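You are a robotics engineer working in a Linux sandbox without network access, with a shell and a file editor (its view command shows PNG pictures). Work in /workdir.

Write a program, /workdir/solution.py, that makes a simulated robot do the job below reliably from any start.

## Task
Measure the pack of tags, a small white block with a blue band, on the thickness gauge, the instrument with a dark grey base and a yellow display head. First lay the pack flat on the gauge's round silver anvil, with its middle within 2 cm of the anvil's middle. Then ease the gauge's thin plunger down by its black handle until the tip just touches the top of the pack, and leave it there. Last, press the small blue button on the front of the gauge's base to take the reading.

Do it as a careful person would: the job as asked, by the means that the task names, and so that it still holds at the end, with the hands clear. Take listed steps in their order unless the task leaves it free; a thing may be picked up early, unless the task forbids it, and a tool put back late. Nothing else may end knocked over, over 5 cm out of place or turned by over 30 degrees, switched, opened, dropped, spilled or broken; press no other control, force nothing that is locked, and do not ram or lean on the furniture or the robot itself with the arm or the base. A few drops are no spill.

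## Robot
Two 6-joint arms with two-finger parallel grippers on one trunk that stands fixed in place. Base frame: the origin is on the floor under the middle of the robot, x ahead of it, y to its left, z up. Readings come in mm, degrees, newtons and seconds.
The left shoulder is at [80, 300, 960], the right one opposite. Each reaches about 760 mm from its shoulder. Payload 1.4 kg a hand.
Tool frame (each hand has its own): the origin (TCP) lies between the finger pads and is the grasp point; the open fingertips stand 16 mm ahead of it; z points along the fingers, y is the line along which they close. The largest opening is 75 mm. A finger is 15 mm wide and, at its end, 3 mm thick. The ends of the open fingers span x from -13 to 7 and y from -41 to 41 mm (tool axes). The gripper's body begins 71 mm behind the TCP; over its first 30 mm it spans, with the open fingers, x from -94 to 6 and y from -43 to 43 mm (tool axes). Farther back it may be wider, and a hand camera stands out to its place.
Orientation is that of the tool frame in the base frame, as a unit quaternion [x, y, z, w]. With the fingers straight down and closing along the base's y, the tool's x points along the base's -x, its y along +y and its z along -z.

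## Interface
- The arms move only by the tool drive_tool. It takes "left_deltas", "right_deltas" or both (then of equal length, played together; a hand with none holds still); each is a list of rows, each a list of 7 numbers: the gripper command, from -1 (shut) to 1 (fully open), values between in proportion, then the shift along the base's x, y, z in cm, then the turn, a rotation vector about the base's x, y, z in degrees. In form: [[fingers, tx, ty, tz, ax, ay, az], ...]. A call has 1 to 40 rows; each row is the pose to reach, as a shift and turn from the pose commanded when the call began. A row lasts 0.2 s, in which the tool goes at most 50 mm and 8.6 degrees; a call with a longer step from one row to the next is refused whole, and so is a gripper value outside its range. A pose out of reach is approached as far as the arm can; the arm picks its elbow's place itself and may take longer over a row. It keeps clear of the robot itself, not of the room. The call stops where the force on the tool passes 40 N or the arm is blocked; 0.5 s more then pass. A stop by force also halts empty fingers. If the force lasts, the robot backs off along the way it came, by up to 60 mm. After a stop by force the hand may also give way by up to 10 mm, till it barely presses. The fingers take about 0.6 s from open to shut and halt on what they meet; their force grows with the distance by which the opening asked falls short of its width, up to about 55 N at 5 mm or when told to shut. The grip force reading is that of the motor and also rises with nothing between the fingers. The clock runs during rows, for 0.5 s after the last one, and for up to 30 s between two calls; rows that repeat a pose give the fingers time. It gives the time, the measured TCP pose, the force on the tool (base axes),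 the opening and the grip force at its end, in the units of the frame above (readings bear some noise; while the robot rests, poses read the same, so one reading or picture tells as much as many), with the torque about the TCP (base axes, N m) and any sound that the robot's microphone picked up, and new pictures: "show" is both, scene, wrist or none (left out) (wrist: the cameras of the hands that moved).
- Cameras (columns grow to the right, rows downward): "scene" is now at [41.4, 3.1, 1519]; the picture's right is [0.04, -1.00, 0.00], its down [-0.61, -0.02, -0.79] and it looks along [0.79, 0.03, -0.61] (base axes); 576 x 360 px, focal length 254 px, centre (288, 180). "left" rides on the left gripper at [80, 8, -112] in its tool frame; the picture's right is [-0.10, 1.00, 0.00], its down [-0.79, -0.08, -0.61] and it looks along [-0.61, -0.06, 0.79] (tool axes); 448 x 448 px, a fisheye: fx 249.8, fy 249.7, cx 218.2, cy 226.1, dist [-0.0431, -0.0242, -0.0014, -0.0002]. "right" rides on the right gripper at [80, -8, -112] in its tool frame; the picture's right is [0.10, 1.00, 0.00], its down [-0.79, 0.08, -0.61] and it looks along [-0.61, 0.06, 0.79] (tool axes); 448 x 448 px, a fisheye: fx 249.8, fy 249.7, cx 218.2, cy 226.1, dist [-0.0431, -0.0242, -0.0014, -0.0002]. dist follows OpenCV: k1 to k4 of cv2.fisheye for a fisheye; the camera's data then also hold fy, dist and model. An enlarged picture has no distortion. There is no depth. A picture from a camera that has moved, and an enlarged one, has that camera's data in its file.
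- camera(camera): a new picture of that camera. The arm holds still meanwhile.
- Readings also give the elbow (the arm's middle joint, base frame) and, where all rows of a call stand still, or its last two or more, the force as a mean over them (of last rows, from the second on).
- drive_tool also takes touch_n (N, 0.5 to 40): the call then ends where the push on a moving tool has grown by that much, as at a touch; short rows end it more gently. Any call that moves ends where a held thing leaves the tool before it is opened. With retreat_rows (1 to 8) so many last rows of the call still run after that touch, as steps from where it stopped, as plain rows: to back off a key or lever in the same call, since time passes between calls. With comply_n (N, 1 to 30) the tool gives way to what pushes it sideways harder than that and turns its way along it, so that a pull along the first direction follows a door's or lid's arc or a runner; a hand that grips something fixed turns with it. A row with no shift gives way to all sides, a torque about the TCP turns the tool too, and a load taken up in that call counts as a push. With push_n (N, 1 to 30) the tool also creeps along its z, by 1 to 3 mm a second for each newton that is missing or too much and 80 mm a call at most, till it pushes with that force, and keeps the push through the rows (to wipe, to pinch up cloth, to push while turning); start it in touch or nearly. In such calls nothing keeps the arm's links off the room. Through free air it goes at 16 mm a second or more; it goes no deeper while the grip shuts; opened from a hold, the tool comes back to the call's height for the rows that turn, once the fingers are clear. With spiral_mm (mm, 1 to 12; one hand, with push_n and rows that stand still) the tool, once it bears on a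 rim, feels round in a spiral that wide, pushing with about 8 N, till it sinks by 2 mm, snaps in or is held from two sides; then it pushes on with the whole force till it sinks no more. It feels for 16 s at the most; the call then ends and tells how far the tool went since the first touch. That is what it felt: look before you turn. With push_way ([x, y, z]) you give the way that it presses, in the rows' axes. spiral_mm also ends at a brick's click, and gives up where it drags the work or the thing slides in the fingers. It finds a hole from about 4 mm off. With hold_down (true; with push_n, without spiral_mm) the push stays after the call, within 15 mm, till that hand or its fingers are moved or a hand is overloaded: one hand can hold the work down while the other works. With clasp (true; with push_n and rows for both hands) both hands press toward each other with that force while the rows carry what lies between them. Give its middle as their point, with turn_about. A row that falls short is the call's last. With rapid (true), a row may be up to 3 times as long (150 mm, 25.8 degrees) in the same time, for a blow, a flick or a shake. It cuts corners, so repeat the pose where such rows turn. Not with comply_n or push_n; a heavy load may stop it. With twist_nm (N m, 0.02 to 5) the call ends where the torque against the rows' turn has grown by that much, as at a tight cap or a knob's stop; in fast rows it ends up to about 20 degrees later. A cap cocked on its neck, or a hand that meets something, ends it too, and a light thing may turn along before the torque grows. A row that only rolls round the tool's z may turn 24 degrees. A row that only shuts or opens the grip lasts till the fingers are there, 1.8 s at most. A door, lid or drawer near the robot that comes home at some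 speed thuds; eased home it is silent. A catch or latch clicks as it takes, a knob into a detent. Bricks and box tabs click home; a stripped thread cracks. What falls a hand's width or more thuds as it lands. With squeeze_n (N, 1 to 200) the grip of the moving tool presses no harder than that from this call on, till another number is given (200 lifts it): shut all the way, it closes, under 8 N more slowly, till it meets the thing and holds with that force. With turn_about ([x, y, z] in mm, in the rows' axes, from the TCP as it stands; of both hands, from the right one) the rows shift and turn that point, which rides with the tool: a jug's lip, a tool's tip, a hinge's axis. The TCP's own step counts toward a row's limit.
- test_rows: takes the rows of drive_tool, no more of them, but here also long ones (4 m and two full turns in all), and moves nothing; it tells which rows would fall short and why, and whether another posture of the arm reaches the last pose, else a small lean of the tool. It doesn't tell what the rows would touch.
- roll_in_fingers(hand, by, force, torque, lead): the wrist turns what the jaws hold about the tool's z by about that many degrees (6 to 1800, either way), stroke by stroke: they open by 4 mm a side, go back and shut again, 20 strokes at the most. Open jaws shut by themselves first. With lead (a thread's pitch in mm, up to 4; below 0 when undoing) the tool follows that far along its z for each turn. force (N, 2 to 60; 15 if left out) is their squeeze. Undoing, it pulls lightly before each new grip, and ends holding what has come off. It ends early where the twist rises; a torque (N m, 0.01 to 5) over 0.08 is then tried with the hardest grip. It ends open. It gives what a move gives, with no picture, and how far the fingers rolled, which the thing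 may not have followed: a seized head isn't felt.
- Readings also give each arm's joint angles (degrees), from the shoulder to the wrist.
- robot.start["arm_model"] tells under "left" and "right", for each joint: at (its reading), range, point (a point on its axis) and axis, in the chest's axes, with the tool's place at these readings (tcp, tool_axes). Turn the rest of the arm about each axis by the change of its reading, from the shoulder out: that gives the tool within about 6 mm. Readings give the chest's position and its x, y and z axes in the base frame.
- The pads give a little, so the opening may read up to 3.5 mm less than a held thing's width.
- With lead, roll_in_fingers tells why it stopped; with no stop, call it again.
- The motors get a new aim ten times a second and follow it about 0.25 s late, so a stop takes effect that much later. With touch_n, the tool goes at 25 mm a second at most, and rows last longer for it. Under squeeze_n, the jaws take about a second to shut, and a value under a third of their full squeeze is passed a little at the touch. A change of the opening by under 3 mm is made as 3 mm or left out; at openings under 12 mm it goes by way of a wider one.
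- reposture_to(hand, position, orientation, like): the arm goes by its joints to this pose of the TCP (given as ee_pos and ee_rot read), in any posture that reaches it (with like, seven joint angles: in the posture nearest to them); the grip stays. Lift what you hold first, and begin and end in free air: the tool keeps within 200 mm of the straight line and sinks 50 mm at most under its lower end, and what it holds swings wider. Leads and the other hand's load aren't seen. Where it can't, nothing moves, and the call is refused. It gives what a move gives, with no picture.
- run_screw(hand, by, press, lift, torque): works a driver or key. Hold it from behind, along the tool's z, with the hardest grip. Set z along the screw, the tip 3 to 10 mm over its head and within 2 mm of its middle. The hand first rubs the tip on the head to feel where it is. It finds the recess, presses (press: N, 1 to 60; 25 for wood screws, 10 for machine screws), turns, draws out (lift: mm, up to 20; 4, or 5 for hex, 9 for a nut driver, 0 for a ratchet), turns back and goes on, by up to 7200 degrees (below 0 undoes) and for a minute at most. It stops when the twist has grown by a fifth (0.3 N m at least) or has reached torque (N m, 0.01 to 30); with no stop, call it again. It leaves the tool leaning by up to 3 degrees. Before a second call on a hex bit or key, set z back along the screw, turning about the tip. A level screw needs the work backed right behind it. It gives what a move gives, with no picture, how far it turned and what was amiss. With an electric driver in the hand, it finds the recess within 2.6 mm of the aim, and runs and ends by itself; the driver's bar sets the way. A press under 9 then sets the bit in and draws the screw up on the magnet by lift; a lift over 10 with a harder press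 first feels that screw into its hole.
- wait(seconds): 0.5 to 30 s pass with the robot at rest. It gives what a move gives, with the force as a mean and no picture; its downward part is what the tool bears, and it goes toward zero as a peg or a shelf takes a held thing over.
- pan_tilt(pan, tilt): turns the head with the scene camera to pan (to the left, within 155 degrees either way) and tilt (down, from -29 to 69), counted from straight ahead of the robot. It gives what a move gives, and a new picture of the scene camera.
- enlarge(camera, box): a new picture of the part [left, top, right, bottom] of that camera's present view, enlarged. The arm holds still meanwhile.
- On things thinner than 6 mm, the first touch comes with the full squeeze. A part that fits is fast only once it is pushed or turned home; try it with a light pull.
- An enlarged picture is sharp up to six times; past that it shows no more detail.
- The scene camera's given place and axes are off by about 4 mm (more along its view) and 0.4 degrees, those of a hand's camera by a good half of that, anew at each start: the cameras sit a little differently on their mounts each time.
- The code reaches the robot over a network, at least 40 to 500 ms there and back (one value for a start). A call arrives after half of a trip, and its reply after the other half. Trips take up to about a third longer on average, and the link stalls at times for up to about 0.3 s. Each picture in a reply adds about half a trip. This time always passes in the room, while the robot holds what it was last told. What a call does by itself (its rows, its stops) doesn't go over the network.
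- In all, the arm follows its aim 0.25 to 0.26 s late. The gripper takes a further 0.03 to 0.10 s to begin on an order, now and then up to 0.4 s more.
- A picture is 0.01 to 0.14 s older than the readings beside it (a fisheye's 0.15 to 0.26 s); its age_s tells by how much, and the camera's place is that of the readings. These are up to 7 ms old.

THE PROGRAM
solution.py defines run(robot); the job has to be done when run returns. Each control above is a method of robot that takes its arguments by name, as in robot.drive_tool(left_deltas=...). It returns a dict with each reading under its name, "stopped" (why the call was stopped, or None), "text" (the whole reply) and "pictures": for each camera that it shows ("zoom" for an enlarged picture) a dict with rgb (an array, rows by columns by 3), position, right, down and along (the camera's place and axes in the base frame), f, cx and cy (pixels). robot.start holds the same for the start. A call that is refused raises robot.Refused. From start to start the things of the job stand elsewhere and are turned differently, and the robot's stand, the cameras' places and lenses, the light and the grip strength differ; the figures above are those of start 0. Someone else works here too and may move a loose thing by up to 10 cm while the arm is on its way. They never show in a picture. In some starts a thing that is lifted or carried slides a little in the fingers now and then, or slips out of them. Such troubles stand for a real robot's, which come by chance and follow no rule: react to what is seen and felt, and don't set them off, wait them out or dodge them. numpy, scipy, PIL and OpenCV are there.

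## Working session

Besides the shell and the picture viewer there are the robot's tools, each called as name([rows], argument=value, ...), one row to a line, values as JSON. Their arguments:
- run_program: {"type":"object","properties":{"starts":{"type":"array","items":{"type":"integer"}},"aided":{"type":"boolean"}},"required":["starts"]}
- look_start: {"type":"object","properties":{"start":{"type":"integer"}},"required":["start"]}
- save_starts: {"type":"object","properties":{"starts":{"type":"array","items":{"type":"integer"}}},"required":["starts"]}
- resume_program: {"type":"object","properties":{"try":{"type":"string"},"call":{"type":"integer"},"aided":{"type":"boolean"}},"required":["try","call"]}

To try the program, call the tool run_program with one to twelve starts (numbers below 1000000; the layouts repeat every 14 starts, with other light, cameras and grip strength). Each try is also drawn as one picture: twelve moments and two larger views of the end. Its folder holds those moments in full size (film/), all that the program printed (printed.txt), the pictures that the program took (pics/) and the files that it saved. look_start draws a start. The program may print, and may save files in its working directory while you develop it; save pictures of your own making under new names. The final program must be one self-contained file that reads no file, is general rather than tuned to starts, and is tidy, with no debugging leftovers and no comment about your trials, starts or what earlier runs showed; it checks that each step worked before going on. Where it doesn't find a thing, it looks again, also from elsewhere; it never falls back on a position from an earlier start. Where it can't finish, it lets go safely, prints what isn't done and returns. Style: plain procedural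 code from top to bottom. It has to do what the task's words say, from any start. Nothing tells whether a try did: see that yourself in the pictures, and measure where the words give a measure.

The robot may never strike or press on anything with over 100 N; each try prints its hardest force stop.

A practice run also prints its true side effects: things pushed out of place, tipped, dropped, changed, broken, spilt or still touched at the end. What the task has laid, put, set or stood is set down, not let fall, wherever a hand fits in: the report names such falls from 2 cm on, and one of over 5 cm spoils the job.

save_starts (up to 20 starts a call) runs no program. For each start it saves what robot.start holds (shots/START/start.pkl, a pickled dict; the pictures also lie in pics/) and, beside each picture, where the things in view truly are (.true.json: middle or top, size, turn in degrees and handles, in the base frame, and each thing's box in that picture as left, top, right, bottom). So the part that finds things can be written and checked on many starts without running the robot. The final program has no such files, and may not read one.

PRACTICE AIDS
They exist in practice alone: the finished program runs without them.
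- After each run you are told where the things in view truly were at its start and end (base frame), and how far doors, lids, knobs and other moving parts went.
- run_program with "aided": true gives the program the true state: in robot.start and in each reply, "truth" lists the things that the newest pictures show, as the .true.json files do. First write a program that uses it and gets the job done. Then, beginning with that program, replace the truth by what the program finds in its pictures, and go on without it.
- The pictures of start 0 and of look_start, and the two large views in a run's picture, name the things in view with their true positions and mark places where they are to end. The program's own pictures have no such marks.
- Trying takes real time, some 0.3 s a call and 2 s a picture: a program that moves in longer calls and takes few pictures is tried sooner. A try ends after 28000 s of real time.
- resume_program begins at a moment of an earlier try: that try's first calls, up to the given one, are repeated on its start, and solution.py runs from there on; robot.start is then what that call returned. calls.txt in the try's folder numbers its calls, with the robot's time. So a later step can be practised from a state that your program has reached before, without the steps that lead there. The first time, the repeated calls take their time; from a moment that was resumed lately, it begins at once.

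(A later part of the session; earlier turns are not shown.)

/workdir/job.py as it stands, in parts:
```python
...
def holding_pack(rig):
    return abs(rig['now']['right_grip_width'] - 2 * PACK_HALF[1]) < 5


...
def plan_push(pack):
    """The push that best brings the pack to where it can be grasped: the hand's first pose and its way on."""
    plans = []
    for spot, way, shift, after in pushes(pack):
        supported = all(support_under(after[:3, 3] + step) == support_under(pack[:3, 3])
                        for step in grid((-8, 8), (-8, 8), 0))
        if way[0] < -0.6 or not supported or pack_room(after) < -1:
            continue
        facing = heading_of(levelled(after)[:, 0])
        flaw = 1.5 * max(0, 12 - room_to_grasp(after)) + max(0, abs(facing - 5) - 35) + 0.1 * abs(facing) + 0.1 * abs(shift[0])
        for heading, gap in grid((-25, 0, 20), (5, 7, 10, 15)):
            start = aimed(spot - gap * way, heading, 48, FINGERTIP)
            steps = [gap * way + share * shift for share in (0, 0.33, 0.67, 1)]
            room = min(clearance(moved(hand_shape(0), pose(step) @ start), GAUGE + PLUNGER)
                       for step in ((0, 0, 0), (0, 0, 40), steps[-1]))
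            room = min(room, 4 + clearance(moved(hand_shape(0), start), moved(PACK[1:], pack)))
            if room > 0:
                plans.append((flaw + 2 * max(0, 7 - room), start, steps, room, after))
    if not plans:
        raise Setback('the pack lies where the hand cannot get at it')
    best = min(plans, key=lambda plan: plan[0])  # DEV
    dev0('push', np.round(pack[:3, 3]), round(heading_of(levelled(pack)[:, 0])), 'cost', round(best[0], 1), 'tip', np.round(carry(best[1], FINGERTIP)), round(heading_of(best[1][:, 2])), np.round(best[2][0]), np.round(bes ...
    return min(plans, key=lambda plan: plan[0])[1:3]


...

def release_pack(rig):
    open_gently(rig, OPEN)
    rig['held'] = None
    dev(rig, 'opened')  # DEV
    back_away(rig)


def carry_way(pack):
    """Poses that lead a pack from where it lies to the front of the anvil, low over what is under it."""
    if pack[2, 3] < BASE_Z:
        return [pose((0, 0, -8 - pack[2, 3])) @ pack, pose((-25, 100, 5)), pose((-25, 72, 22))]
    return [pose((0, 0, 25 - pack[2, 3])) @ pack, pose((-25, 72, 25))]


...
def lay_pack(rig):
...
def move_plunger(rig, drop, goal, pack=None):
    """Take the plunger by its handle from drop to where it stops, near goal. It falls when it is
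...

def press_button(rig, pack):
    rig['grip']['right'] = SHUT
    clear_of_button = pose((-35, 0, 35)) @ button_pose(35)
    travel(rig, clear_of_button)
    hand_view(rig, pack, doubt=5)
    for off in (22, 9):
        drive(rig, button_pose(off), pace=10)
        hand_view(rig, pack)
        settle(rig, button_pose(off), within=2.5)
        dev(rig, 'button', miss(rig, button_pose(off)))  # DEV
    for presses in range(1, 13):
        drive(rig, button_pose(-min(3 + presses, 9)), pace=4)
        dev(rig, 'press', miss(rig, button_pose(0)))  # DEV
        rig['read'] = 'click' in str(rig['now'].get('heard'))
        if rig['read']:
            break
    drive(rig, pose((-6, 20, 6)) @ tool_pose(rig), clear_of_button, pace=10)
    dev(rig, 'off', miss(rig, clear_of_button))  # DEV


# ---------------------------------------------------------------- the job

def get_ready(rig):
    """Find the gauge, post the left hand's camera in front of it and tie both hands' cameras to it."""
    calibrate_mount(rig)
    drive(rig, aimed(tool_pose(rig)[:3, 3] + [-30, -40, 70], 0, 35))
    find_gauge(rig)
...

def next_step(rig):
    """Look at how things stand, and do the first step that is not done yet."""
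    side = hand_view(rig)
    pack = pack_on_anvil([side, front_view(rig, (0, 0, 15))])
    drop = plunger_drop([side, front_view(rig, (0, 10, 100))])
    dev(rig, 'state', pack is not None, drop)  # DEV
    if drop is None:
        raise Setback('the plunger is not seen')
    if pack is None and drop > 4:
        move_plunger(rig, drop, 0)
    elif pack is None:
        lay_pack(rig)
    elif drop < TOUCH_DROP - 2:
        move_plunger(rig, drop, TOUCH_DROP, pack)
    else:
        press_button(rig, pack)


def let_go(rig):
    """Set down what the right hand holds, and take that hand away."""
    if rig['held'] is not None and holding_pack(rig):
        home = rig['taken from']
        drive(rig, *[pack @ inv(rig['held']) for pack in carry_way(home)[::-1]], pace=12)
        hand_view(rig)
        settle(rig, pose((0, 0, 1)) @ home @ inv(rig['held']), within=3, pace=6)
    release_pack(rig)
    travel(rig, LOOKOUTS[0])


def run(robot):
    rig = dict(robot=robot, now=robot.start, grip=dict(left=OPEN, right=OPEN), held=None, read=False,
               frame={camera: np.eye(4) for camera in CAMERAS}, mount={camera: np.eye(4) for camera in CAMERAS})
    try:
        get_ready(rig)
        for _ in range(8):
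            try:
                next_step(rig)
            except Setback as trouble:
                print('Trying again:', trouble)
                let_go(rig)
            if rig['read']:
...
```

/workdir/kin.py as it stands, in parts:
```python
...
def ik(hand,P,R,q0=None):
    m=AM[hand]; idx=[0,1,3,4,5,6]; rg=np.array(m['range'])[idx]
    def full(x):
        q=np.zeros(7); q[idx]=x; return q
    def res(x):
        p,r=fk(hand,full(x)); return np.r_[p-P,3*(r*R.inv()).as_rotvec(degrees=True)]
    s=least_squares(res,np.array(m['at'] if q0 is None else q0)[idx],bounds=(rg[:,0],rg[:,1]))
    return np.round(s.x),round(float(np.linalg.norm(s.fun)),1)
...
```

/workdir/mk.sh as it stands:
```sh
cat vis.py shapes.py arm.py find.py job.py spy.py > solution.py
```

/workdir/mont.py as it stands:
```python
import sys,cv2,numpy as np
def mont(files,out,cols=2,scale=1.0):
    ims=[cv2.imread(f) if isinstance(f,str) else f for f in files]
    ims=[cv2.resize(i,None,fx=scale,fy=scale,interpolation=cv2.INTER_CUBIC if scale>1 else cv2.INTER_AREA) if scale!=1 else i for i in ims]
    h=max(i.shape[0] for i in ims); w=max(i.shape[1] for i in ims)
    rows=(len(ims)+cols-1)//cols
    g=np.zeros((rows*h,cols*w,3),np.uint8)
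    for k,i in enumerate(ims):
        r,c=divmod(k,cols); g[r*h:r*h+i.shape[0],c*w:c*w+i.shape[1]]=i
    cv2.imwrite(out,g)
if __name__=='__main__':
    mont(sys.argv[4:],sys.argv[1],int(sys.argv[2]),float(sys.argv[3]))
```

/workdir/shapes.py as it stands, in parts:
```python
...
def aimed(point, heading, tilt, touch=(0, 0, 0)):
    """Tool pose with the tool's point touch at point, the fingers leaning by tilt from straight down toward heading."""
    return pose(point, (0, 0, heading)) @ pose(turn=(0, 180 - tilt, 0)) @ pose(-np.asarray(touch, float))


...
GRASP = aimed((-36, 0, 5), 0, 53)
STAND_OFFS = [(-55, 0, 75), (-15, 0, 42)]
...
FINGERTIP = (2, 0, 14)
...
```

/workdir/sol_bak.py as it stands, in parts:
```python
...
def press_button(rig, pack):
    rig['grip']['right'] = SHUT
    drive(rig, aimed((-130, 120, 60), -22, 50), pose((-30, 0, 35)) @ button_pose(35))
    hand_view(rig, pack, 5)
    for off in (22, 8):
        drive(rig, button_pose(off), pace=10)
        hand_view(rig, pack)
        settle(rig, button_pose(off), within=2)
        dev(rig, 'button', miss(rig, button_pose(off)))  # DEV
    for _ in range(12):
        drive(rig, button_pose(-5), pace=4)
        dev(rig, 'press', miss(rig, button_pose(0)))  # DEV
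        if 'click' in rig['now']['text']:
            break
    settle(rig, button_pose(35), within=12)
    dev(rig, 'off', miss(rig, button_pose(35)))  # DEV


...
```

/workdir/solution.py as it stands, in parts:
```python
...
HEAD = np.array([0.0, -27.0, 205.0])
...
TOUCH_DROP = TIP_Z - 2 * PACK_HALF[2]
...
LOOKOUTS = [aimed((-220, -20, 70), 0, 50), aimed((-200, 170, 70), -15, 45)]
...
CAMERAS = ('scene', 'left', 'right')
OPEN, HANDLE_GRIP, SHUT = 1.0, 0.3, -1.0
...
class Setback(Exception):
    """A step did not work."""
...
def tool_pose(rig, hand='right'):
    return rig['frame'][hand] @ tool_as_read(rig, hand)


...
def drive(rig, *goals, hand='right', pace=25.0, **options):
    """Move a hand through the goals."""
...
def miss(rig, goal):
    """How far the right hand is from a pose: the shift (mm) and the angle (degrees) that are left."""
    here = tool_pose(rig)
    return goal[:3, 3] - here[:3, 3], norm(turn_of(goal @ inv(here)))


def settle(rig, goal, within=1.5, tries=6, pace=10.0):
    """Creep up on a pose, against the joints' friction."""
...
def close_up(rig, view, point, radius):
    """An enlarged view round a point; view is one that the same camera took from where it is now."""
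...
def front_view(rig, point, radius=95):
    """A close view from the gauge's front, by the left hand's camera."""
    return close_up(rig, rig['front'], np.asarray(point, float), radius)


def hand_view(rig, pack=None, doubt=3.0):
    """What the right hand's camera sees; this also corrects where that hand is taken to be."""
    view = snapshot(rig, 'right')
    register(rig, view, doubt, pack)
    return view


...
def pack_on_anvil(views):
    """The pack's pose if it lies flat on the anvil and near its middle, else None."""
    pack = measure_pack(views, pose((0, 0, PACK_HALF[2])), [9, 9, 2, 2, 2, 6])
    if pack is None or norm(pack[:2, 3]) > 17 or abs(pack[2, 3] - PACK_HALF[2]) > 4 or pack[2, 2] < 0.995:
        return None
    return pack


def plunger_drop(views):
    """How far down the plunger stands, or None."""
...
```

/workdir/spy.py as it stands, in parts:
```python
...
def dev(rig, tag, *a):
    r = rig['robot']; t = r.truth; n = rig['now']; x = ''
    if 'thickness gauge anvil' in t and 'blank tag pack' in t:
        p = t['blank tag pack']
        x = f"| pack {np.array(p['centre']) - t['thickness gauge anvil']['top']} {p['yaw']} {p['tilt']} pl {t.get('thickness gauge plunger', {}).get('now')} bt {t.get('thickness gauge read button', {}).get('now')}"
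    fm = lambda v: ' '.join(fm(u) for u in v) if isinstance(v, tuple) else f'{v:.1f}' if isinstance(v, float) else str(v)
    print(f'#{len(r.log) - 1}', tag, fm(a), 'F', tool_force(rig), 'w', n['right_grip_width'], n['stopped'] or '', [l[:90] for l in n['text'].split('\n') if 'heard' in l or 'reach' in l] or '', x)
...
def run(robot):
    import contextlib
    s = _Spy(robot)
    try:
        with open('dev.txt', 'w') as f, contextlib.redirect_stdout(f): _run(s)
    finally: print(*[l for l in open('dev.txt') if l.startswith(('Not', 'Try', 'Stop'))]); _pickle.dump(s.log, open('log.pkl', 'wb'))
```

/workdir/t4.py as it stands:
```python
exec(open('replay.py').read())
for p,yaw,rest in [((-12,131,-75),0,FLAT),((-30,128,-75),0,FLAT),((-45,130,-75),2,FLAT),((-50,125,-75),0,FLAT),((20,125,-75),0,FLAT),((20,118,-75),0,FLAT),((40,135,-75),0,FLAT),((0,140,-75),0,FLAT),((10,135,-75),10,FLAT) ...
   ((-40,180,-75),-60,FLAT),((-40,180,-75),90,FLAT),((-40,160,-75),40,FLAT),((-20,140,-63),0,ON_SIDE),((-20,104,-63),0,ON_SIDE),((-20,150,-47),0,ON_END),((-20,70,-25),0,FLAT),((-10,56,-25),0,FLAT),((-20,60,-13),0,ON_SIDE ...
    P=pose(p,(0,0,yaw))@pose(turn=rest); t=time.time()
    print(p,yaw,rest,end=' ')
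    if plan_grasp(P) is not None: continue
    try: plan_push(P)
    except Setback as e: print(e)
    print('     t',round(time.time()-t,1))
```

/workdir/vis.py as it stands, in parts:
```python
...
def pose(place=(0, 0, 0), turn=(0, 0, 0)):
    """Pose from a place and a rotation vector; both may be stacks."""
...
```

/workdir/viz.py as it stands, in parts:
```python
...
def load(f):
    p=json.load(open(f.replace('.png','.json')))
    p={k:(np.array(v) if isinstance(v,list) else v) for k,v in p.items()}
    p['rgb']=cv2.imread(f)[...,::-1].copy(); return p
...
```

```bash
cd /workdir; sed -i 's/grid((-25, 0, 20), (5, 7, 10, 15))/grid((-24, -12, 0, 20), (5, 8, 13))/' job.py; python3 t4.py | grep -v '   t ' | head -9; cat > t6.py <<'E'
exec(open('replay.py').read())
from kin import ik
import json
A=set()
for k in range(14):
    T=json.load(open(glob.glob(f'shots/{k}/pics/*scene*.true.json')[0]))
    T=T if isinstance(T,list) else T['things'] if 'things' in T else list(T.values())[0]
    a=[t for t in T if t['name']=='thickness gauge anvil'][0]['top']; p=[t for t in T if t['name']=='blank tag pack'][0]['centre']
    print(k,a,np.round(np.array(p)-a),end=' ')
    for P in (pose((24,129,-75),(0,0,-32))@GRASP,pose((24,129,-75),(0,0,-32))@pose(STAND_OFFS[0])@GRASP,aimed((-5,165,-71),-12,48,FINGERTIP),pose((60,131,-75),(0,0,-25))@GRASP):
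        print(ik('right',P[:3,3]+a,Rotation.from_matrix(P[:3,:3]))[1],end=' ')
    print(ik('right',P[:3,3]+a,Rotation.from_matrix(P[:3,:3]))[0])
E
python3 t6.py
```

```text
(-12, 131, -75) 0 (0, 0, 0)    push [-12. 131. -75.] 0 cost 15.3 tip [-68. 144. -71.] 0 [13.  0.  0.] [63. 19. -0.] room 9.5 after [ 24. 129. -75.] -32 8.7
(-30, 128, -75) 0 (0, 0, 0)    push [-30. 128. -75.] 0 cost 18.6 tip [-86. 148. -71.] -12 [13.  0.  0.] [53. 20.  0.] room 8.3 after [ -7. 129. -75.] -31 5.0
(-45, 130, -75) 2 (0, 0, 0)    push [-45. 130. -75.] 2 cost 10.2 tip [-102.  148.  -71.] -12 [13.  0.  0.] [52. 18.  0.] room 8.1 after [-22. 128. -75.] -29 9.7
(-50, 125, -75) 0 (0, 0, 0)    push [-50. 125. -75.] 0 cost 8.1 tip [-106.  145.  -71.] -12 [13.  0.  0.] [53. 23.  0.] room 8.3 after [-27. 129. -75.] -31 13.3
(20, 125, -75) 0 (0, 0, 0)    push [ 20. 125. -75.] 0 cost 19.0 tip [-36. 145. -71.] -12 [13.  0.  0.] [65. 29.  0.] room 8.3 after [ 49. 132. -75.] -40 23.2
(20, 118, -75) 0 (0, 0, 0)    push [ 20. 118. -75.] 0 cost 21.0 tip [-36. 138. -71.] -12 [13.  0.  0.] [53. 30.  0.] room 8.3 after [ 43. 129. -75.] -31 3.4
(40, 135, -75) 0 (0, 0, 0)    push [ 40. 135. -75.] 0 cost 14.2 tip [  8. 100. -71.] -12 [0. 8. 0.] [-6. 35. -0.] room 1.4 after [ 42. 146. -75.] -24 13.4
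(0, 140, -75) 0 (0, 0, 0)    push [  0. 140. -75.] 0 cost 8.5 tip [-56. 160. -71.] -12 [13.  0.  0.] [53. 14.  0.] room 8.3 after [ 23. 134. -75.] -31 11.7
(10, 135, -75) 10 (0, 0, 0)    push [ 10. 135. -75.] 10 cost 20.5 tip [-49. 145. -71.] 0 [13.  2.  0.] [62. 25.  0.] room 8.6 after [ 40. 131. -75.] -30 3.6
0 [670.0, -225.0, 950.0] [-120.  182.  -75.] 11.3 12.7 0.0 17.8 [ 26.  79.  14.  41. 127.  34.]
1 [620.0, -175.0, 950.0] [-23. 147. -75.] 6.7 12.6 0.0 9.8 [ 33.  78.  14.  49. 132.  42.]
2 [670.0, -175.0, 950.0] [-60. 157. -75.] 27.2 29.5 15.1 32.9 [ 30.  80.  14.  38. 129.  35.]
3 [620.0, -275.0, 950.0] [-94. 144. -75.] 0.0 0.0 0.0 0.0 [ 24.  56.  57.  27. 127.  34.]
4 [620.0, -225.0, 950.0] [-130.  204.  -75.] 0.0 0.0 0.0 0.0 [ 28.  66.  37.  39. 130.  39.]
5 [620.0, -225.0, 950.0] [-116.  190.  -75.] 0.0 0.0 0.0 0.0 [ 28.  66.  37.  39. 130.  39.]
6 [620.0, -175.0, 950.0] [-59. 217. -75.] 6.7 12.6 0.0 9.8 [ 33.  78.  14.  49. 132.  42.]
7 [620.0, -175.0, 950.0] [-40. 171. -75.] 6.7 12.6 0.0 9.8 [ 33.  78.  14.  49. 132.  42.]
8 [620.0, -225.0, 950.0] [-72. 208. -75.] 0.0 0.0 0.0 0.0 [ 28.  66.  37.  39. 130.  39.]
9 [620.0, -225.0, 950.0] [-85. 170. -75.] 0.0 0.0 0.0 0.0 [ 28.  66.  37.  39. 130.  39.]
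10 [620.0, -225.0, 950.0] [-51. 152. -75.] 0.0 0.0 0.0 0.0 [ 28.  66.  37.  39. 130.  39.]
11 [620.0, -225.0, 950.0] [-78. 158. -75.] 0.0 0.0 0.0 0.0 [ 28.  66.  37.  39. 130.  39.]
12 [620.0, -175.0, 950.0] [-36. 165. -75.] 6.7 12.6 0.0 9.8 [ 33.  78.  14.  49. 132.  42.]
13 [620.0, -275.0, 950.0] [-56. 220. -75.] 0.0 0.0 0.0 0.0 [ 24.  56.  57.  27. 127.  34.]
```

```bash
cd /workdir; cat > t6.py <<'E'
exec(open('replay.py').read())
from kin import ik
for a in ([620,-175],[620,-225],[670,-225],[670,-175]):
    a=np.array(a+[950.]); print(a)
    for name,f in dict(hook=lambda h,t:aimed((56,140,-75),h,t,(7,0,16)),grasp=lambda h,t:aimed((-48,133,-70),h,t),grasp2=lambda h,t:aimed((-6,148,-70),h,t)).items():
      for t in (35,45,53,60):
        print(' ',name,t,[ik('right',f(h,t)[:3,3]+a,Rotation.from_matrix(f(h,t)[:3,:3]))[1] for h in (-30,-20,-10,0,15)])
    for t in (45,55,65):
        f=lambda h:aimed((45,145,-75),h,t,(2,0,14))
        print('  left',t,[ik('left',f(h)[:3,3]+a,Rotation.from_matrix(f(h)[:3,:3]))[1] for h in (-90,-75,-60,-45)])
E
python3 t6.py
```

```text
[ 620. -175.  950.]
  hook 35 [53.6, 45.8, 39.3, 34.4, 30.2]
  hook 45 [38.4, 27.2, 18.0, 10.8, 4.6]
  hook 53 [26.5, 12.9, 1.3, 0.0, 0.0]
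  hook 60 [16.5, 0.7, 0.0, 0.0, 0.0]
  grasp 35 [3.5, 0.0, 0.0, 0.0, 0.0]
  grasp 45 [0.0, 0.0, 0.0, 0.0, 0.0]
  grasp 53 [0.0, 0.0, 0.0, 0.0, 0.0]
  grasp 60 [0.0, 0.0, 0.0, 0.0, 0.0]
  grasp2 35 [26.5, 18.3, 11.4, 5.9, 0.9]
  grasp2 45 [13.7, 2.0, 0.0, 0.0, 0.0]
  grasp2 53 [3.8, 0.0, 0.0, 0.0, 0.0]
  grasp2 60 [0.0, 0.0, 0.0, 0.0, 0.0]
  left 45 [57.6, 39.6, 25.4, 16.2]
  left 55 [45.7, 22.9, 4.8, 0.0]
  left 65 [34.0, 7.2, 0.0, 0.0]
[ 620. -225.  950.]
  hook 35 [40.3, 32.9, 27.0, 22.6, 19.4]
  hook 45 [23.8, 13.2, 4.6, 0.0, 0.0]
  hook 53 [11.0, 0.0, 0.0, 0.0, 0.0]
  hook 60 [0.3, 0.0, 0.0, 0.0, 0.0]
  grasp 35 [0.0, 0.0, 0.0, 0.0, 0.0]
  grasp 45 [0.0, 0.0, 0.0, 0.0, 0.0]
  grasp 53 [0.0, 0.0, 0.0, 0.0, 0.0]
  grasp 60 [0.0, 0.0, 0.0, 0.0, 0.0]
  grasp2 35 [11.9, 4.1, 0.0, 0.0, 0.0]
  grasp2 45 [0.0, 0.0, 0.0, 0.0, 0.0]
  grasp2 53 [0.0, 0.0, 0.0, 0.0, 0.0]
  grasp2 60 [0.0, 0.0, 0.0, 0.0, 0.0]
  left 45 [67.3, 50.5, 37.9, 30.2]
  left 55 [54.1, 33.1, 16.7, 6.5]
  left 65 [41.6, 16.7, 0.0, 0.0]
[ 670. -225.  950.]
  hook 35 [65.7, 58.8, 53.3, 49.4, 46.7]
  hook 45 [48.6, 38.7, 30.9, 25.2, 21.2]
  hook 53 [35.3, 23.2, 13.3, 6.1, 1.0]
  hook 60 [24.1, 10.1, 0.0, 0.0, 0.0]
  grasp 35 [11.7, 4.1, 0.0, 0.0, 0.0]
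  grasp 45 [0.0, 0.0, 0.0, 0.0, 0.0]
  grasp 53 [0.0, 0.0, 0.0, 0.0, 0.0]
  grasp 60 [0.0, 0.0, 0.0, 0.0, 0.0]
  grasp2 35 [35.7, 28.4, 22.5, 18.1, 14.7]
  grasp2 45 [20.5, 10.2, 1.8, 0.0, 0.0]
  grasp2 53 [8.8, 0.0, 0.0, 0.0, 0.0]
  grasp2 60 [0.0, 0.0, 0.0, 0.0, 0.0]
  left 45 [95.1, 78.7, 66.1, 58.1]
  left 55 [82.8, 62.3, 46.2, 35.8]
  left 65 [71.5, 47.5, 27.9, 14.8]
[ 670. -175.  950.]
  hook 35 [78.4, 71.1, 65.2, 60.8, 57.1]
  hook 45 [62.5, 52.2, 43.7, 37.3, 32.0]
  hook 53 [50.2, 37.6, 27.1, 19.0, 12.3]
  hook 60 [39.8, 25.3, 13.0, 3.4, 0.0]
  grasp 35 [25.6, 17.5, 10.8, 5.6, 1.0]
  grasp 45 [12.1, 0.8, 0.0, 0.0, 0.0]
  grasp 53 [1.9, 0.0, 0.0, 0.0, 0.0]
  grasp 60 [0.0, 0.0, 0.0, 0.0, 0.0]
  grasp2 35 [49.4, 41.7, 35.3, 30.4, 26.1]
  grasp2 45 [35.4, 24.7, 15.6, 8.6, 2.4]
  grasp2 53 [24.6, 11.4, 0.3, 0.0, 0.0]
  grasp2 60 [15.3, 0.2, 0.0, 0.0, 0.0]
  left 45 [85.0, 67.4, 53.5, 44.1]
  left 55 [73.6, 51.6, 33.8, 21.6]
  left 65 [62.5, 36.9, 15.6, 0.2]
```

```bash
cd /workdir; cat > t7.py <<'E'
import pickle,glob,sys,numpy as np
for d in sorted(glob.glob('runs/'+(sys.argv[1] if len(sys.argv)>1 else '')+'*')):
    try: L=pickle.load(open(d+'/log.pkl','rb'))
    except Exception: continue
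    T={}; last=None; out=[]
    for i,(n,k,r) in enumerate(L):
        for t in r.get('truth') or []: T[t['name']]=t
        if 'blank tag pack' in T and 'thickness gauge anvil' in T:
            p=np.array(T['blank tag pack']['centre'])-T['thickness gauge anvil']['top']
            if p[2]>-70: break
            if last is None or np.linalg.norm(p-last)>15: out.append((i,p[:2].round().tolist(),T['blank tag pack']['yaw'])); last=p
    print(d,out)
E
python3 t7.py
```

```text
Traceback (most recent call last):
  File "/workdir/t7.py", line 6, in <module>
    for i,(n,k,r) in enumerate(L):
          ^^^^^^^
ValueError: not enough values to unpack (expected 3, got 2)
```

```bash
cd /workdir; sed -i 's/for i,(n,k,r) in enumerate(L):/for i,l in enumerate(L):\n        r=l[-1]/' t7.py; python3 t7.py; ls runs/010_start1; cat runs/010_start1/printed.txt | head
```

```text
runs/003_start7 [(0, [-40.0, 171.0], -180.0)]
runs/004_start0 [(0, [-120.0, 182.0], -180.0), (10, [-63.0, 165.0], 178.0), (12, [-25.0, 155.0], 179.0)]
runs/004_start2 [(0, [-60.0, 157.0], -180.0), (10, [-12.0, 131.0], 179.0)]
runs/004_start3 [(0, [-94.0, 144.0], -180.0)]
runs/004_start4 [(0, [-130.0, 204.0], 180.0), (10, [-91.0, 173.0], 180.0)]
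runs/004_start6 [(0, [-59.0, 217.0], -180.0)]
runs/004_start9 [(0, [-85.0, 170.0], -180.0)]
runs/006_start6 [(0, [-59.0, 217.0], -180.0)]
runs/007_start6 [(0, [-59.0, 217.0], -180.0)]
runs/008_start6 [(0, [-59.0, 217.0], -180.0)]
runs/009_start6 [(0, [-59.0, 217.0], -180.0), (16, [-18.0, 168.0], -179.0)]
runs/010_start0 [(0, [-120.0, 182.0], -180.0)]
runs/010_start1 [(0, [-23.0, 147.0], -180.0)]
runs/010_start2 [(0, [-60.0, 157.0], -180.0)]
runs/010_start3 [(0, [-94.0, 144.0], -180.0)]
runs/010_start4 [(0, [-130.0, 204.0], 180.0)]
runs/010_start5 [(0, [-116.0, 190.0], -180.0)]
runs/010_start7 [(0, [-40.0, 171.0], -180.0)]
runs/010_start8 [(0, [-72.0, 208.0], -180.0)]
runs/012_start12 [(0, [-36.0, 165.0], -180.0)]
calls.txt
dev.txt
film
film.png
log.pkl
pics
printed.txt
solution.py
```

```bash
cd /workdir; python3 - <<'E'
s=open('job.py').read()
old=s[s.index("def next_step(rig):"):]
new='''def next_step(rig):
    """Look at how things stand, and do the first step that is not done yet."""
    side = hand_view(rig)
    pack = pack_on_anvil([side, front_view(rig, (0, 0, 15))])
    drop = plunger_drop([side, front_view(rig, (0, 10, 100))])
    dev(rig, 'state', pack is not None, drop)  # DEV
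    if drop is None:
        raise Setback('the plunger is not seen')
    rig['done'] = 0 if pack is None else 1 if drop < TOUCH_DROP - 2 else 2
    if rig['done'] == 0 and drop > 4:
        move_plunger(rig, drop, 0)
    elif rig['done'] == 0:
        lay_pack(rig)
    elif rig['done'] == 1:
        move_plunger(rig, drop, TOUCH_DROP, pack)
    elif press_button(rig, pack):
        rig['done'] = 3


def put_back(rig):
    """Lower the pack that the right hand holds onto the place that it was taken from."""
    home = rig['taken from']
    way = [pose((0, 0, 5)) @ tool_pose(rig) @ rig['held'], *carry_way(home)[::-1]]
    drive(rig, *[pack @ inv(rig['held']) for pack in way], pace=12)
    hand_view(rig)
    settle(rig, pose((0, 0, 1)) @ home @ inv(rig['held']), within=3, pace=6)


def let_go(rig):
    """Set down what the right hand holds, open that hand and take it away."""
    if rig['held'] is not None and holding_pack(rig):
        attempt(rig, put_back)
    attempt(rig, release)
    attempt(rig, travel, LOOKOUTS[0])


def attempt(rig, step, *arguments):
    """Do a step, and tell whether it went through."""
    try:
        step(rig, *arguments)
    except (Setback, rig['robot'].Refused) as trouble:
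        print('Setback:', trouble)
        return False
    return True


def run(robot):
    rig = dict(robot=robot, now=robot.start, grip=dict(left=OPEN, right=OPEN), held=None, done=0,
               frame={camera: np.eye(4) for camera in CAMERAS}, mount={camera: np.eye(4) for camera in CAMERAS})
    if attempt(rig, get_ready):
        for _ in range(10):
            if not attempt(rig, next_step):
                let_go(rig)
            if rig['done'] == len(STEPS):
                break
        attempt(rig, travel, LOOKOUTS[0])
        close_up(rig, rig['front'], HEAD, 60)  # DEV
    left = STEPS[rig['done']:]
    print('Not done: ' + '; '.join(left) if left else 'The reading is taken.')
'''
s=s.replace(old,new)
s=s.replace("release_pack","release")
s=s.replace('''# ---------------------------------------------------------------- the job

''','''# ---------------------------------------------------------------- the job

STEPS = ('laying the pack on the anvil', 'easing the plunger down', 'pressing the button')


''')
s=s.replace('''def press_button(rig, pack):
''','''def press_button(rig, pack):
    """Press the button, a little deeper each time, and tell whether it was heard to click."""
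''')
s=s.replace('''        rig['read'] = 'click' in str(rig['now'].get('heard'))
        if rig['read']:
            break
''','''        clicked = 'click' in str(rig['now'].get('heard'))
        if clicked:
            break
''')
s=s.replace('''    dev(rig, 'off', miss(rig, clear_of_button))  # DEV
''','''    dev(rig, 'off', miss(rig, clear_of_button))  # DEV
    return clicked
''')
open('job.py','w').write(s)
s=open('spy.py').read()
s=s.replace("('Not', 'Try', 'Stop')","('Not', 'Setb')")
open('spy.py','w').write(s)
E
sh mk.sh; python3 -c "exec(open('solution.py').read())"; grep -n "heard" runs/012_start12/dev.txt; cat runs/012_start12/calls.txt | tail -22
```

```text
90:#107 press [-1.  -1.9 -1.5] 1.8 F [-0.4  1.5 -3.1] w 0.0  ['heard: click'] | pack [-6. -2. 15.] -179.0 0 pl 20.0 bt 3.0
89 112.1 s drive_tool
90 113.5 s drive_tool
91 114.9 s drive_tool
92 116.3 s drive_tool
93 118.9 s drive_tool
94 121.7 s drive_tool
95 121.8 s camera
96 122.3 s enlarge
97 122.7 s enlarge
98 130.8 s drive_tool
99 130.9 s camera
100 133.6 s drive_tool
101 133.7 s camera
102 135.3 s drive_tool
103 136.5 s drive_tool
104 137.7 s drive_tool
105 137.8 s camera
106 139.7 s drive_tool
107 141.1 s drive_tool
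108 143.5 s drive_tool
109 146.9 s drive_tool
110 147.0 s enlarge
```

```bash
cd /workdir; python3 - <<'E'
s=open('job.py').read()
s=s.replace('''    rig['done'] = 0 if pack is None else 1 if drop < TOUCH_DROP - 2 else 2
    if rig['done'] == 0 and drop > 4:
''','''    rig['done'] = 0 if pack is None else 1 if drop < TOUCH_DROP - 2 else 3 if rig['clicked'] else 2
    rig['clicked'] = rig['done'] == 3
    if rig['done'] == 0 and drop > 4:
''')
s=s.replace('''    elif press_button(rig, pack):
        rig['done'] = 3
''','''    elif rig['done'] == 2:
        press_button(rig, pack)
''')
s=s.replace('''a little deeper each time, and tell whether it was heard to click."""''','''a little deeper each time, until it is heard to click."""''')
s=s.replace('''        clicked = 'click' in str(rig['now'].get('heard'))
        if clicked:
''','''        rig['clicked'] = 'click' in str(rig['now'].get('heard'))
        if rig['clicked']:
''')
s=s.replace("    return clicked\n","")
s=s.replace("held=None, done=0,","held=None, done=0, clicked=False,")
s=s.replace("for _ in range(10):\n            if not attempt","for _ in range(12):\n            if not attempt")
open('job.py','w').write(s)
E
sh mk.sh; python3 -c "exec(open('solution.py').read())"
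```

```text
(no output)
```

run_program(starts=[43,44,45,49,51,52,53,54,55,48], aided=true)

```text
start 43: the program ran to its end; ended at 126 s after 97 calls; force stops 0; side effects: none; picture: runs/013_start43/film.png
truly, at the start (base frame, mm): blank tag pack middle [597.0, -28.0, 875.0], turned -180.0 degrees; thickness gauge anvil top [620.0, -175.0, 950.0], turned 90.0 degrees; thickness gauge plunger middle [620.0, -166.0, 1066.0], slid to 0.1 (shut 0.0, open 50.0); thickness gauge read button middle [580.0, -83.0, 891.0], slid to -0.0 (shut 0.0, open 3.0); chip tray middle [770.0, -280.0, 864.0], turned 175.0 degrees; spray bottle middle [771.0, -350.0, 995.0], turned 180.0 degrees; tool unit top drawer middle [700.0, 139.0, 728.0], slid to 0.0 (shut 0.0, open 408.0); wafer carrier middle [790.0, -90.0, 867.0], turned 170.0 degrees
truly, at the end (base frame, mm): blank tag pack middle [615.0, -176.0, 965.0], turned 179.0 degrees; thickness gauge anvil top [620.0, -175.0, 950.0], turned 90.0 degrees; thickness gauge plunger middle [620.0, -166.0, 1046.0], slid to 20.0 (shut 0.0, open 50.0); thickness gauge read button middle [580.0, -83.0, 891.0], slid to -0.0 (shut 0.0, open 3.0); tool unit top drawer middle [700.0, 139.0, 728.0], slid to 0.0 (shut 0.0, open 408.0); wafer tweezers middle [820.0, 46.0, 864.0], turned 110.0 degrees; spray bottle middle [771.0, -350.0, 995.0], turned 180.0 degrees; chip tray middle [770.0, -280.0, 864.0], turned 175.0 degrees; wafer carrier middle [790.0, -90.0, 867.0], turned 170.0 degrees; second spray bottle trigger middle [807.0, -350.0, 1085.0], turned to -0.0 degrees (shut 0.0, open 20.0)
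truly, parts that move: thickness gauge plunger slides from 0 (shut) to 50 (open) mm: 0.1 at the start, 0.1 to 20 on the way, 20 at the end; thickness gauge read button slides from 0 (shut) to 3 (open) mm: -0 at the start, -0 to 2.2 on the way, -0 at the end; tool unit top drawer slides from 0 (shut) to 408 (open) mm: 0 at the start, 0 to 0 on the way, 0 at the end; second spray bottle trigger turns from 0 (shut) to 20 (open) degrees: -0 at the start, -0 to -0 on the way, -0 at the end; tool unit third drawer slides from 0 (shut) to 408 (open) mm: 0 at the start, 0 to 0 on the way, 0 at the end

start 44: the program ran to its end; ended at 155 s after 108 calls; force stops 0; side effects: none; picture: runs/013_start44/film.png
truly, at the start (base frame, mm): blank tag pack middle [610.0, -18.0, 875.0], turned -180.0 degrees; thickness gauge anvil top [670.0, -175.0, 950.0], turned 90.0 degrees; thickness gauge plunger middle [670.0, -166.0, 1066.0], slid to 0.1 (shut 0.0, open 50.0); thickness gauge read button middle [630.0, -83.0, 891.0], slid to -0.0 (shut 0.0, open 3.0); tool unit top drawer middle [750.0, 139.0, 728.0], slid to 0.0 (shut 0.0, open 408.0)
truly, at the end (base frame, mm): blank tag pack middle [664.0, -176.0, 965.0], turned 179.0 degrees; thickness gauge anvil top [670.0, -175.0, 950.0], turned 90.0 degrees; thickness gauge plunger middle [670.0, -166.0, 1046.0], slid to 20.0 (shut 0.0, open 50.0); thickness gauge read button middle [630.0, -83.0, 891.0], slid to -0.0 (shut 0.0, open 3.0); tool unit top drawer middle [750.0, 139.0, 728.0], slid to 0.0 (shut 0.0, open 408.0); wafer tweezers middle [915.0, 16.0, 864.0], turned 110.0 degrees
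truly, parts that move: thickness gauge plunger slides from 0 (shut) to 50 (open) mm: 0.1 at the start, -0 to 20 on the way, 20 at the end; thickness gauge read button slides from 0 (shut) to 3 (open) mm: -0 at the start, -0 to 3 on the way, -0 at the end; tool unit top drawer slides from 0 (shut) to 408 (open) mm: 0 at the start, 0 to 0 on the way, 0 at the end; tool unit third drawer slides from 0 (shut) to 408 (open) mm: 0 at the start, 0 to 0 on the way, 0 at the end; second spray bottle trigger turns from 0 (shut) to 20 (open) degrees: -0 at the start, -0 to -0 on the way, -0 at the end

start 45: the program ran to its end; ended at 135 s after 96 calls; force stops 0; side effects: none; picture: runs/013_start45/film.png
truly, at the start (base frame, mm): blank tag pack middle [526.0, -131.0, 875.0], turned -180.0 degrees; thickness gauge anvil top [620.0, -275.0, 950.0], turned 90.0 degrees; thickness gauge plunger middle [620.0, -266.0, 1066.0], slid to 0.1 (shut 0.0, open 50.0); thickness gauge read button middle [580.0, -183.0, 891.0], slid to -0.0 (shut 0.0, open 3.0); wafer carrier middle [790.0, -277.0, 867.0], turned 170.0 degrees; tool unit top drawer middle [700.0, 39.0, 728.0], slid to 0.0 (shut 0.0, open 408.0); spray bottle middle [771.0, -537.0, 995.0], turned 180.0 degrees
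truly, at the end (base frame, mm): blank tag pack middle [613.0, -275.0, 965.0], turned -180.0 degrees; thickness gauge anvil top [620.0, -275.0, 950.0], turned 90.0 degrees; thickness gauge plunger middle [620.0, -266.0, 1046.0], slid to 20.0 (shut 0.0, open 50.0); thickness gauge read button middle [580.0, -183.0, 891.0], slid to -0.0 (shut 0.0, open 3.0); tool unit top drawer middle [700.0, 39.0, 728.0], slid to 0.0 (shut 0.0, open 408.0); wafer carrier middle [790.0, -277.0, 867.0], turned 170.0 degrees; wafer tweezers middle [820.0, -141.0, 864.0], turned 110.0 degrees; chip tray middle [770.0, -467.0, 864.0], turned 175.0 degrees; spray bottle middle [771.0, -537.0, 995.0], turned 180.0 degrees
truly, parts that move: thickness gauge plunger slides from 0 (shut) to 50 (open) mm: 0.1 at the start, 0.1 to 20 on the way, 20 at the end; thickness gauge read button slides from 0 (shut) to 3 (open) mm: -0 at the start, -0 to 2.1 on the way, -0 at the end; tool unit top drawer slides from 0 (shut) to 408 (open) mm: 0 at the start, 0 to 0 on the way, 0 at the end; tool unit third drawer slides from 0 (shut) to 408 (open) mm: 0 at the start, 0 to 0 on the way, 0 at the end; second spray bottle trigger turns from 0 (shut) to 20 (open) degrees: -0 at the start, -0 to -0 on the way, -0 at the end
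Setback: the plunger is not seen

start 49: the program ran to its end; ended at 404 s after 278 calls; force stops 0; side effects: none; picture: runs/013_start49/film.png
truly, at the start (base frame, mm): blank tag pack middle [580.0, -4.0, 875.0], turned -180.0 degrees; thickness gauge anvil top [620.0, -175.0, 950.0], turned 90.0 degrees; thickness gauge plunger middle [620.0, -166.0, 1066.0], slid to 0.1 (shut 0.0, open 50.0); thickness gauge read button middle [580.0, -83.0, 891.0], slid to -0.0 (shut 0.0, open 3.0); tool unit top drawer middle [700.0, 139.0, 728.0], slid to 0.0 (shut 0.0, open 408.0); chip tray middle [770.0, -248.0, 864.0], turned 175.0 degrees; spray bottle middle [773.0, -319.0, 996.0], turned 180.0 degrees
truly, at the end (base frame, mm): blank tag pack middle [612.0, -176.0, 965.0], turned -177.0 degrees; thickness gauge anvil top [620.0, -175.0, 950.0], turned 90.0 degrees; thickness gauge plunger middle [620.0, -166.0, 1066.0], slid to 0.1 (shut 0.0, open 50.0); thickness gauge read button middle [580.0, -83.0, 891.0], slid to -0.0 (shut 0.0, open 3.0); tool unit top drawer middle [700.0, 139.0, 728.0], slid to 0.0 (shut 0.0, open 408.0); wafer tweezers middle [820.0, 78.0, 864.0], turned 110.0 degrees; spray bottle middle [773.0, -319.0, 996.0], turned 180.0 degrees; chip tray middle [770.0, -248.0, 864.0], turned 175.0 degrees; wafer carrier middle [790.0, -58.0, 867.0], turned 170.0 degrees; second spray bottle trigger middle [811.0, -320.0, 1085.0], turned to -0.0 degrees (shut 0.0, open 20.0)
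truly, parts that move: thickness gauge plunger slides from 0 (shut) to 50 (open) mm: 0.1 at the start, -0 to 20 on the way, 0.1 at the end; thickness gauge read button slides from 0 (shut) to 3 (open) mm: -0 at the start, -0 to 3 on the way, -0 at the end; tool unit top drawer slides from 0 (shut) to 408 (open) mm: 0 at the start, 0 to 0 on the way, 0 at the end; second spray bottle trigger turns from 0 (shut) to 20 (open) degrees: -0 at the start, -0 to -0 on the way, -0 at the end; tool unit third drawer slides from 0 (shut) to 408 (open) mm: 0 at the start, 0 to 0 on the way, 0 at the end
Setback: the plunger is not seen
 Not done: laying the pack on the anvil; easing the plunger down; pressing the button

start 51: the program ran to its end; ended at 154 s after 112 calls; force stops 0; side effects: none; picture: runs/013_start51/film.png
truly, at the start (base frame, mm): blank tag pack middle [535.0, -55.0, 875.0], turned -180.0 degrees; thickness gauge anvil top [620.0, -225.0, 950.0], turned 90.0 degrees; thickness gauge plunger middle [620.0, -216.0, 1066.0], slid to 0.1 (shut 0.0, open 50.0); thickness gauge read button middle [580.0, -133.0, 891.0], slid to -0.0 (shut 0.0, open 3.0); tool unit top drawer middle [700.0, 89.0, 728.0], slid to 0.0 (shut 0.0, open 408.0); wafer carrier middle [790.0, -217.0, 867.0], turned 170.0 degrees; spray bottle middle [771.0, -477.0, 995.0], turned 180.0 degrees
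truly, at the end (base frame, mm): blank tag pack middle [614.0, -227.0, 965.0], turned 178.0 degrees; thickness gauge anvil top [620.0, -225.0, 950.0], turned 90.0 degrees; thickness gauge plunger middle [620.0, -216.0, 1046.0], slid to 20.0 (shut 0.0, open 50.0); thickness gauge read button middle [580.0, -133.0, 891.0], slid to -0.0 (shut 0.0, open 3.0); tool unit top drawer middle [700.0, 89.0, 728.0], slid to 0.0 (shut 0.0, open 408.0); wafer tweezers middle [820.0, -81.0, 864.0], turned 110.0 degrees; wafer carrier middle [790.0, -217.0, 867.0], turned 170.0 degrees; chip tray middle [770.0, -407.0, 864.0], turned 175.0 degrees; spray bottle middle [771.0, -477.0, 995.0], turned 180.0 degrees
truly, parts that move: thickness gauge plunger slides from 0 (shut) to 50 (open) mm: 0.1 at the start, 0.1 to 20 on the way, 20 at the end; thickness gauge read button slides from 0 (shut) to 3 (open) mm: -0 at the start, -0 to 2 on the way, -0 at the end; tool unit top drawer slides from 0 (shut) to 408 (open) mm: 0 at the start, 0 to 0 on the way, 0 at the end; tool unit third drawer slides from 0 (shut) to 408 (open) mm: 0 at the start, 0 to 0 on the way, 0 at the end; second spray bottle trigger turns from 0 (shut) to 20 (open) degrees: -0 at the start, -0 to -0 on the way, -0 at the end
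Setback: the plunger is not seen

start 52: the program ran to its end; ended at 154 s after 114 calls; force stops 0; side effects: none; picture: runs/013_start52/film.png
truly, at the start (base frame, mm): blank tag pack middle [569.0, -73.0, 875.0], turned -180.0 degrees; thickness gauge anvil top [620.0, -225.0, 950.0], turned 90.0 degrees; thickness gauge plunger middle [620.0, -216.0, 1066.0], slid to 0.1 (shut 0.0, open 50.0); thickness gauge read button middle [580.0, -133.0, 891.0], slid to -0.0 (shut 0.0, open 3.0); wafer carrier middle [790.0, -224.0, 867.0], turned 170.0 degrees; tool unit top drawer middle [700.0, 89.0, 728.0], slid to 0.0 (shut 0.0, open 408.0); spray bottle middle [771.0, -484.0, 995.0], turned 180.0 degrees
truly, at the end (base frame, mm): blank tag pack middle [614.0, -227.0, 965.0], turned 180.0 degrees; thickness gauge anvil top [620.0, -225.0, 950.0], turned 90.0 degrees; thickness gauge plunger middle [620.0, -216.0, 1046.0], slid to 20.0 (shut 0.0, open 50.0); thickness gauge read button middle [580.0, -133.0, 891.0], slid to -0.0 (shut 0.0, open 3.0); tool unit top drawer middle [700.0, 89.0, 728.0], slid to 0.0 (shut 0.0, open 408.0); wafer carrier middle [790.0, -224.0, 867.0], turned 170.0 degrees; chip tray middle [770.0, -414.0, 864.0], turned 175.0 degrees; wafer tweezers middle [820.0, -88.0, 864.0], turned 110.0 degrees; spray bottle middle [771.0, -484.0, 995.0], turned 180.0 degrees
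truly, parts that move: thickness gauge plunger slides from 0 (shut) to 50 (open) mm: 0.1 at the start, -0 to 20 on the way, 20 at the end; thickness gauge read button slides from 0 (shut) to 3 (open) mm: -0 at the start, -0 to 3 on the way, -0 at the end; tool unit top drawer slides from 0 (shut) to 408 (open) mm: 0 at the start, 0 to 0 on the way, 0 at the end; tool unit third drawer slides from 0 (shut) to 408 (open) mm: 0 at the start, 0 to 0 on the way, 0 at the end; second spray bottle trigger turns from 0 (shut) to 20 (open) degrees: -0 at the start, -0 to -0 on the way, -0 at the end
Setback: the plunger is not seen

start 53: the program ran to its end; ended at 126 s after 96 calls; force stops 0; side effects: none; picture: runs/013_start53/film.png
truly, at the start (base frame, mm): blank tag pack middle [542.0, -67.0, 875.0], turned -180.0 degrees; thickness gauge anvil top [620.0, -225.0, 950.0], turned 90.0 degrees; thickness gauge plunger middle [620.0, -216.0, 1066.0], slid to 0.1 (shut 0.0, open 50.0); thickness gauge read button middle [580.0, -133.0, 891.0], slid to -0.0 (shut 0.0, open 3.0); tool unit top drawer middle [700.0, 89.0, 728.0], slid to 0.0 (shut 0.0, open 408.0); chip tray middle [808.0, -360.0, 864.0], turned 175.0 degrees; spray bottle middle [808.0, -430.0, 995.0], turned 180.0 degrees
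truly, at the end (base frame, mm): blank tag pack middle [614.0, -225.0, 965.0], turned -178.0 degrees; thickness gauge anvil top [620.0, -225.0, 950.0], turned 90.0 degrees; thickness gauge plunger middle [620.0, -216.0, 1046.0], slid to 20.0 (shut 0.0, open 50.0); thickness gauge read button middle [580.0, -133.0, 891.0], slid to -0.0 (shut 0.0, open 3.0); tool unit top drawer middle [700.0, 89.0, 728.0], slid to 0.0 (shut 0.0, open 408.0); wafer tweezers middle [858.0, -34.0, 864.0], turned 110.0 degrees; spray bottle middle [808.0, -430.0, 995.0], turned 180.0 degrees
truly, parts that move: thickness gauge plunger slides from 0 (shut) to 50 (open) mm: 0.1 at the start, 0 to 20 on the way, 20 at the end; thickness gauge read button slides from 0 (shut) to 3 (open) mm: -0 at the start, -0 to 2.9 on the way, -0 at the end; tool unit top drawer slides from 0 (shut) to 408 (open) mm: 0 at the start, 0 to 0 on the way, 0 at the end; tool unit third drawer slides from 0 (shut) to 408 (open) mm: 0 at the start, 0 to 0 on the way, 0 at the end; second spray bottle trigger turns from 0 (shut) to 20 (open) degrees: -0 at the start, -0 to -0 on the way, -0 at the end
Setback: the plunger is not seen

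start 54: the program ran to its end; ended at 141 s after 98 calls; force stops 0; side effects: none; picture: runs/013_start54/film.png
truly, at the start (base frame, mm): blank tag pack middle [584.0, -10.0, 875.0], turned -180.0 degrees; thickness gauge anvil top [620.0, -175.0, 950.0], turned 90.0 degrees; thickness gauge plunger middle [620.0, -166.0, 1066.0], slid to 0.1 (shut 0.0, open 50.0); thickness gauge read button middle [580.0, -83.0, 891.0], slid to -0.0 (shut 0.0, open 3.0); tool unit top drawer middle [700.0, 139.0, 728.0], slid to 0.0 (shut 0.0, open 408.0); chip tray middle [809.0, -310.0, 864.0], turned 175.0 degrees; spray bottle middle [810.0, -380.0, 995.0], turned 180.0 degrees
truly, at the end (base frame, mm): blank tag pack middle [614.0, -174.0, 965.0], turned 179.0 degrees; thickness gauge anvil top [620.0, -175.0, 950.0], turned 90.0 degrees; thickness gauge plunger middle [620.0, -166.0, 1046.0], slid to 20.0 (shut 0.0, open 50.0); thickness gauge read button middle [580.0, -83.0, 891.0], slid to -0.0 (shut 0.0, open 3.0); tool unit top drawer middle [700.0, 139.0, 728.0], slid to 0.0 (shut 0.0, open 408.0); wafer tweezers middle [859.0, 16.0, 864.0], turned 110.0 degrees; spray bottle middle [810.0, -380.0, 995.0], turned 180.0 degrees; chip tray middle [809.0, -310.0, 864.0], turned 175.0 degrees
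truly, parts that move: thickness gauge plunger slides from 0 (shut) to 50 (open) mm: 0.1 at the start, 0.1 to 20 on the way, 20 at the end; thickness gauge read button slides from 0 (shut) to 3 (open) mm: -0 at the start, -0 to 2.6 on the way, -0 at the end; tool unit top drawer slides from 0 (shut) to 408 (open) mm: 0 at the start, 0 to 0 on the way, 0 at the end; tool unit third drawer slides from 0 (shut) to 408 (open) mm: 0 at the start, 0 to 0 on the way, 0 at the end; second spray bottle trigger turns from 0 (shut) to 20 (open) degrees: -0 at the start, -0 to -0 on the way, -0 at the end

start 55: the program ran to its end; ended at 239 s after 138 calls; force stops 0; side effects: none; picture: runs/013_start55/film.png
truly, at the start (base frame, mm): blank tag pack middle [564.0, -55.0, 875.0], turned -180.0 degrees; thickness gauge anvil top [620.0, -275.0, 950.0], turned 90.0 degrees; thickness gauge plunger middle [620.0, -266.0, 1066.0], slid to 0.1 (shut 0.0, open 50.0); thickness gauge read button middle [580.0, -183.0, 891.0], slid to -0.0 (shut 0.0, open 3.0); chip tray middle [770.0, -376.0, 864.0], turned 175.0 degrees; spray bottle middle [771.0, -446.0, 995.0], turned 180.0 degrees; wafer carrier middle [790.0, -186.0, 867.0], turned 170.0 degrees; tool unit top drawer middle [700.0, 39.0, 728.0], slid to 0.0 (shut 0.0, open 408.0)
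truly, at the end (base frame, mm): blank tag pack middle [613.0, -275.0, 965.0], turned -180.0 degrees; thickness gauge anvil top [620.0, -275.0, 950.0], turned 90.0 degrees; thickness gauge plunger middle [620.0, -266.0, 1046.0], slid to 20.0 (shut 0.0, open 50.0); thickness gauge read button middle [580.0, -183.0, 891.0], slid to -0.0 (shut 0.0, open 3.0); tool unit top drawer middle [700.0, 39.0, 728.0], slid to 0.0 (shut 0.0, open 408.0); wafer tweezers middle [820.0, -50.0, 864.0], turned 110.0 degrees; spray bottle middle [771.0, -446.0, 995.0], turned 180.0 degrees; chip tray middle [770.0, -376.0, 864.0], turned 175.0 degrees; wafer carrier middle [790.0, -186.0, 867.0], turned 170.0 degrees
truly, parts that move: thickness gauge plunger slides from 0 (shut) to 50 (open) mm: 0.1 at the start, 0.1 to 20 on the way, 20 at the end; thickness gauge read button slides from 0 (shut) to 3 (open) mm: -0 at the start, -0 to 2.3 on the way, -0 at the end; tool unit top drawer slides from 0 (shut) to 408 (open) mm: 0 at the start, 0 to 0 on the way, 0 at the end; second spray bottle trigger turns from 0 (shut) to 20 (open) degrees: -0 at the start, -0 to -0 on the way, -0 at the end; tool unit third drawer slides from 0 (shut) to 408 (open) mm: 0 at the start, 0 to 0 on the way, 0 at the end
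Setback: the right hand was stopped: stopped in row 6 (right hand): the held thing left the tool; the commanded pose is now the measured one
 Setback: the right hand was stopped: stopped in row 8 (right hand): the held thing left the tool; the commanded pose is now the measured one

start 48: the program ran to its end; ended at 157 s after 97 calls; force stops 0; side effects: none; picture: runs/013_start48/film.png
truly, at the start (base frame, mm): blank tag pack middle [561.0, 42.0, 875.0], turned -180.0 degrees; thickness gauge anvil top [620.0, -175.0, 950.0], turned 90.0 degrees; thickness gauge plunger middle [620.0, -166.0, 1066.0], slid to 0.1 (shut 0.0, open 50.0); thickness gauge read button middle [580.0, -83.0, 891.0], slid to -0.0 (shut 0.0, open 3.0); tool unit top drawer middle [700.0, 139.0, 728.0], slid to 0.0 (shut 0.0, open 408.0); chip tray middle [770.0, -363.0, 864.0], turned 175.0 degrees; spray bottle middle [771.0, -433.0, 995.0], turned 180.0 degrees; wafer carrier middle [790.0, -173.0, 867.0], turned 170.0 degrees
truly, at the end (base frame, mm): blank tag pack middle [613.0, -177.0, 965.0], turned 178.0 degrees; thickness gauge anvil top [620.0, -175.0, 950.0], turned 90.0 degrees; thickness gauge plunger middle [620.0, -166.0, 1046.0], slid to 20.0 (shut 0.0, open 50.0); thickness gauge read button middle [580.0, -83.0, 891.0], slid to -0.0 (shut 0.0, open 3.0); tool unit top drawer middle [700.0, 139.0, 728.0], slid to 0.0 (shut 0.0, open 408.0); wafer carrier middle [790.0, -173.0, 867.0], turned 170.0 degrees; wafer tweezers middle [820.0, -37.0, 864.0], turned 110.0 degrees; chip tray middle [770.0, -363.0, 864.0], turned 175.0 degrees; spray bottle middle [771.0, -433.0, 995.0], turned 180.0 degrees
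truly, parts that move: thickness gauge plunger slides from 0 (shut) to 50 (open) mm: 0.1 at the start, 0.1 to 20 on the way, 20 at the end; thickness gauge read button slides from 0 (shut) to 3 (open) mm: -0 at the start, -0 to 3 on the way, -0 at the end; tool unit top drawer slides from 0 (shut) to 408 (open) mm: 0 at the start, 0 to 0 on the way, 0 at the end; tool unit third drawer slides from 0 (shut) to 408 (open) mm: 0 at the start, 0 to 0 on the way, 0 at the end; second spray bottle trigger turns from 0 (shut) to 20 (open) degrees: -0 at the start, -0 to -0 on the way, -0 at the end
```

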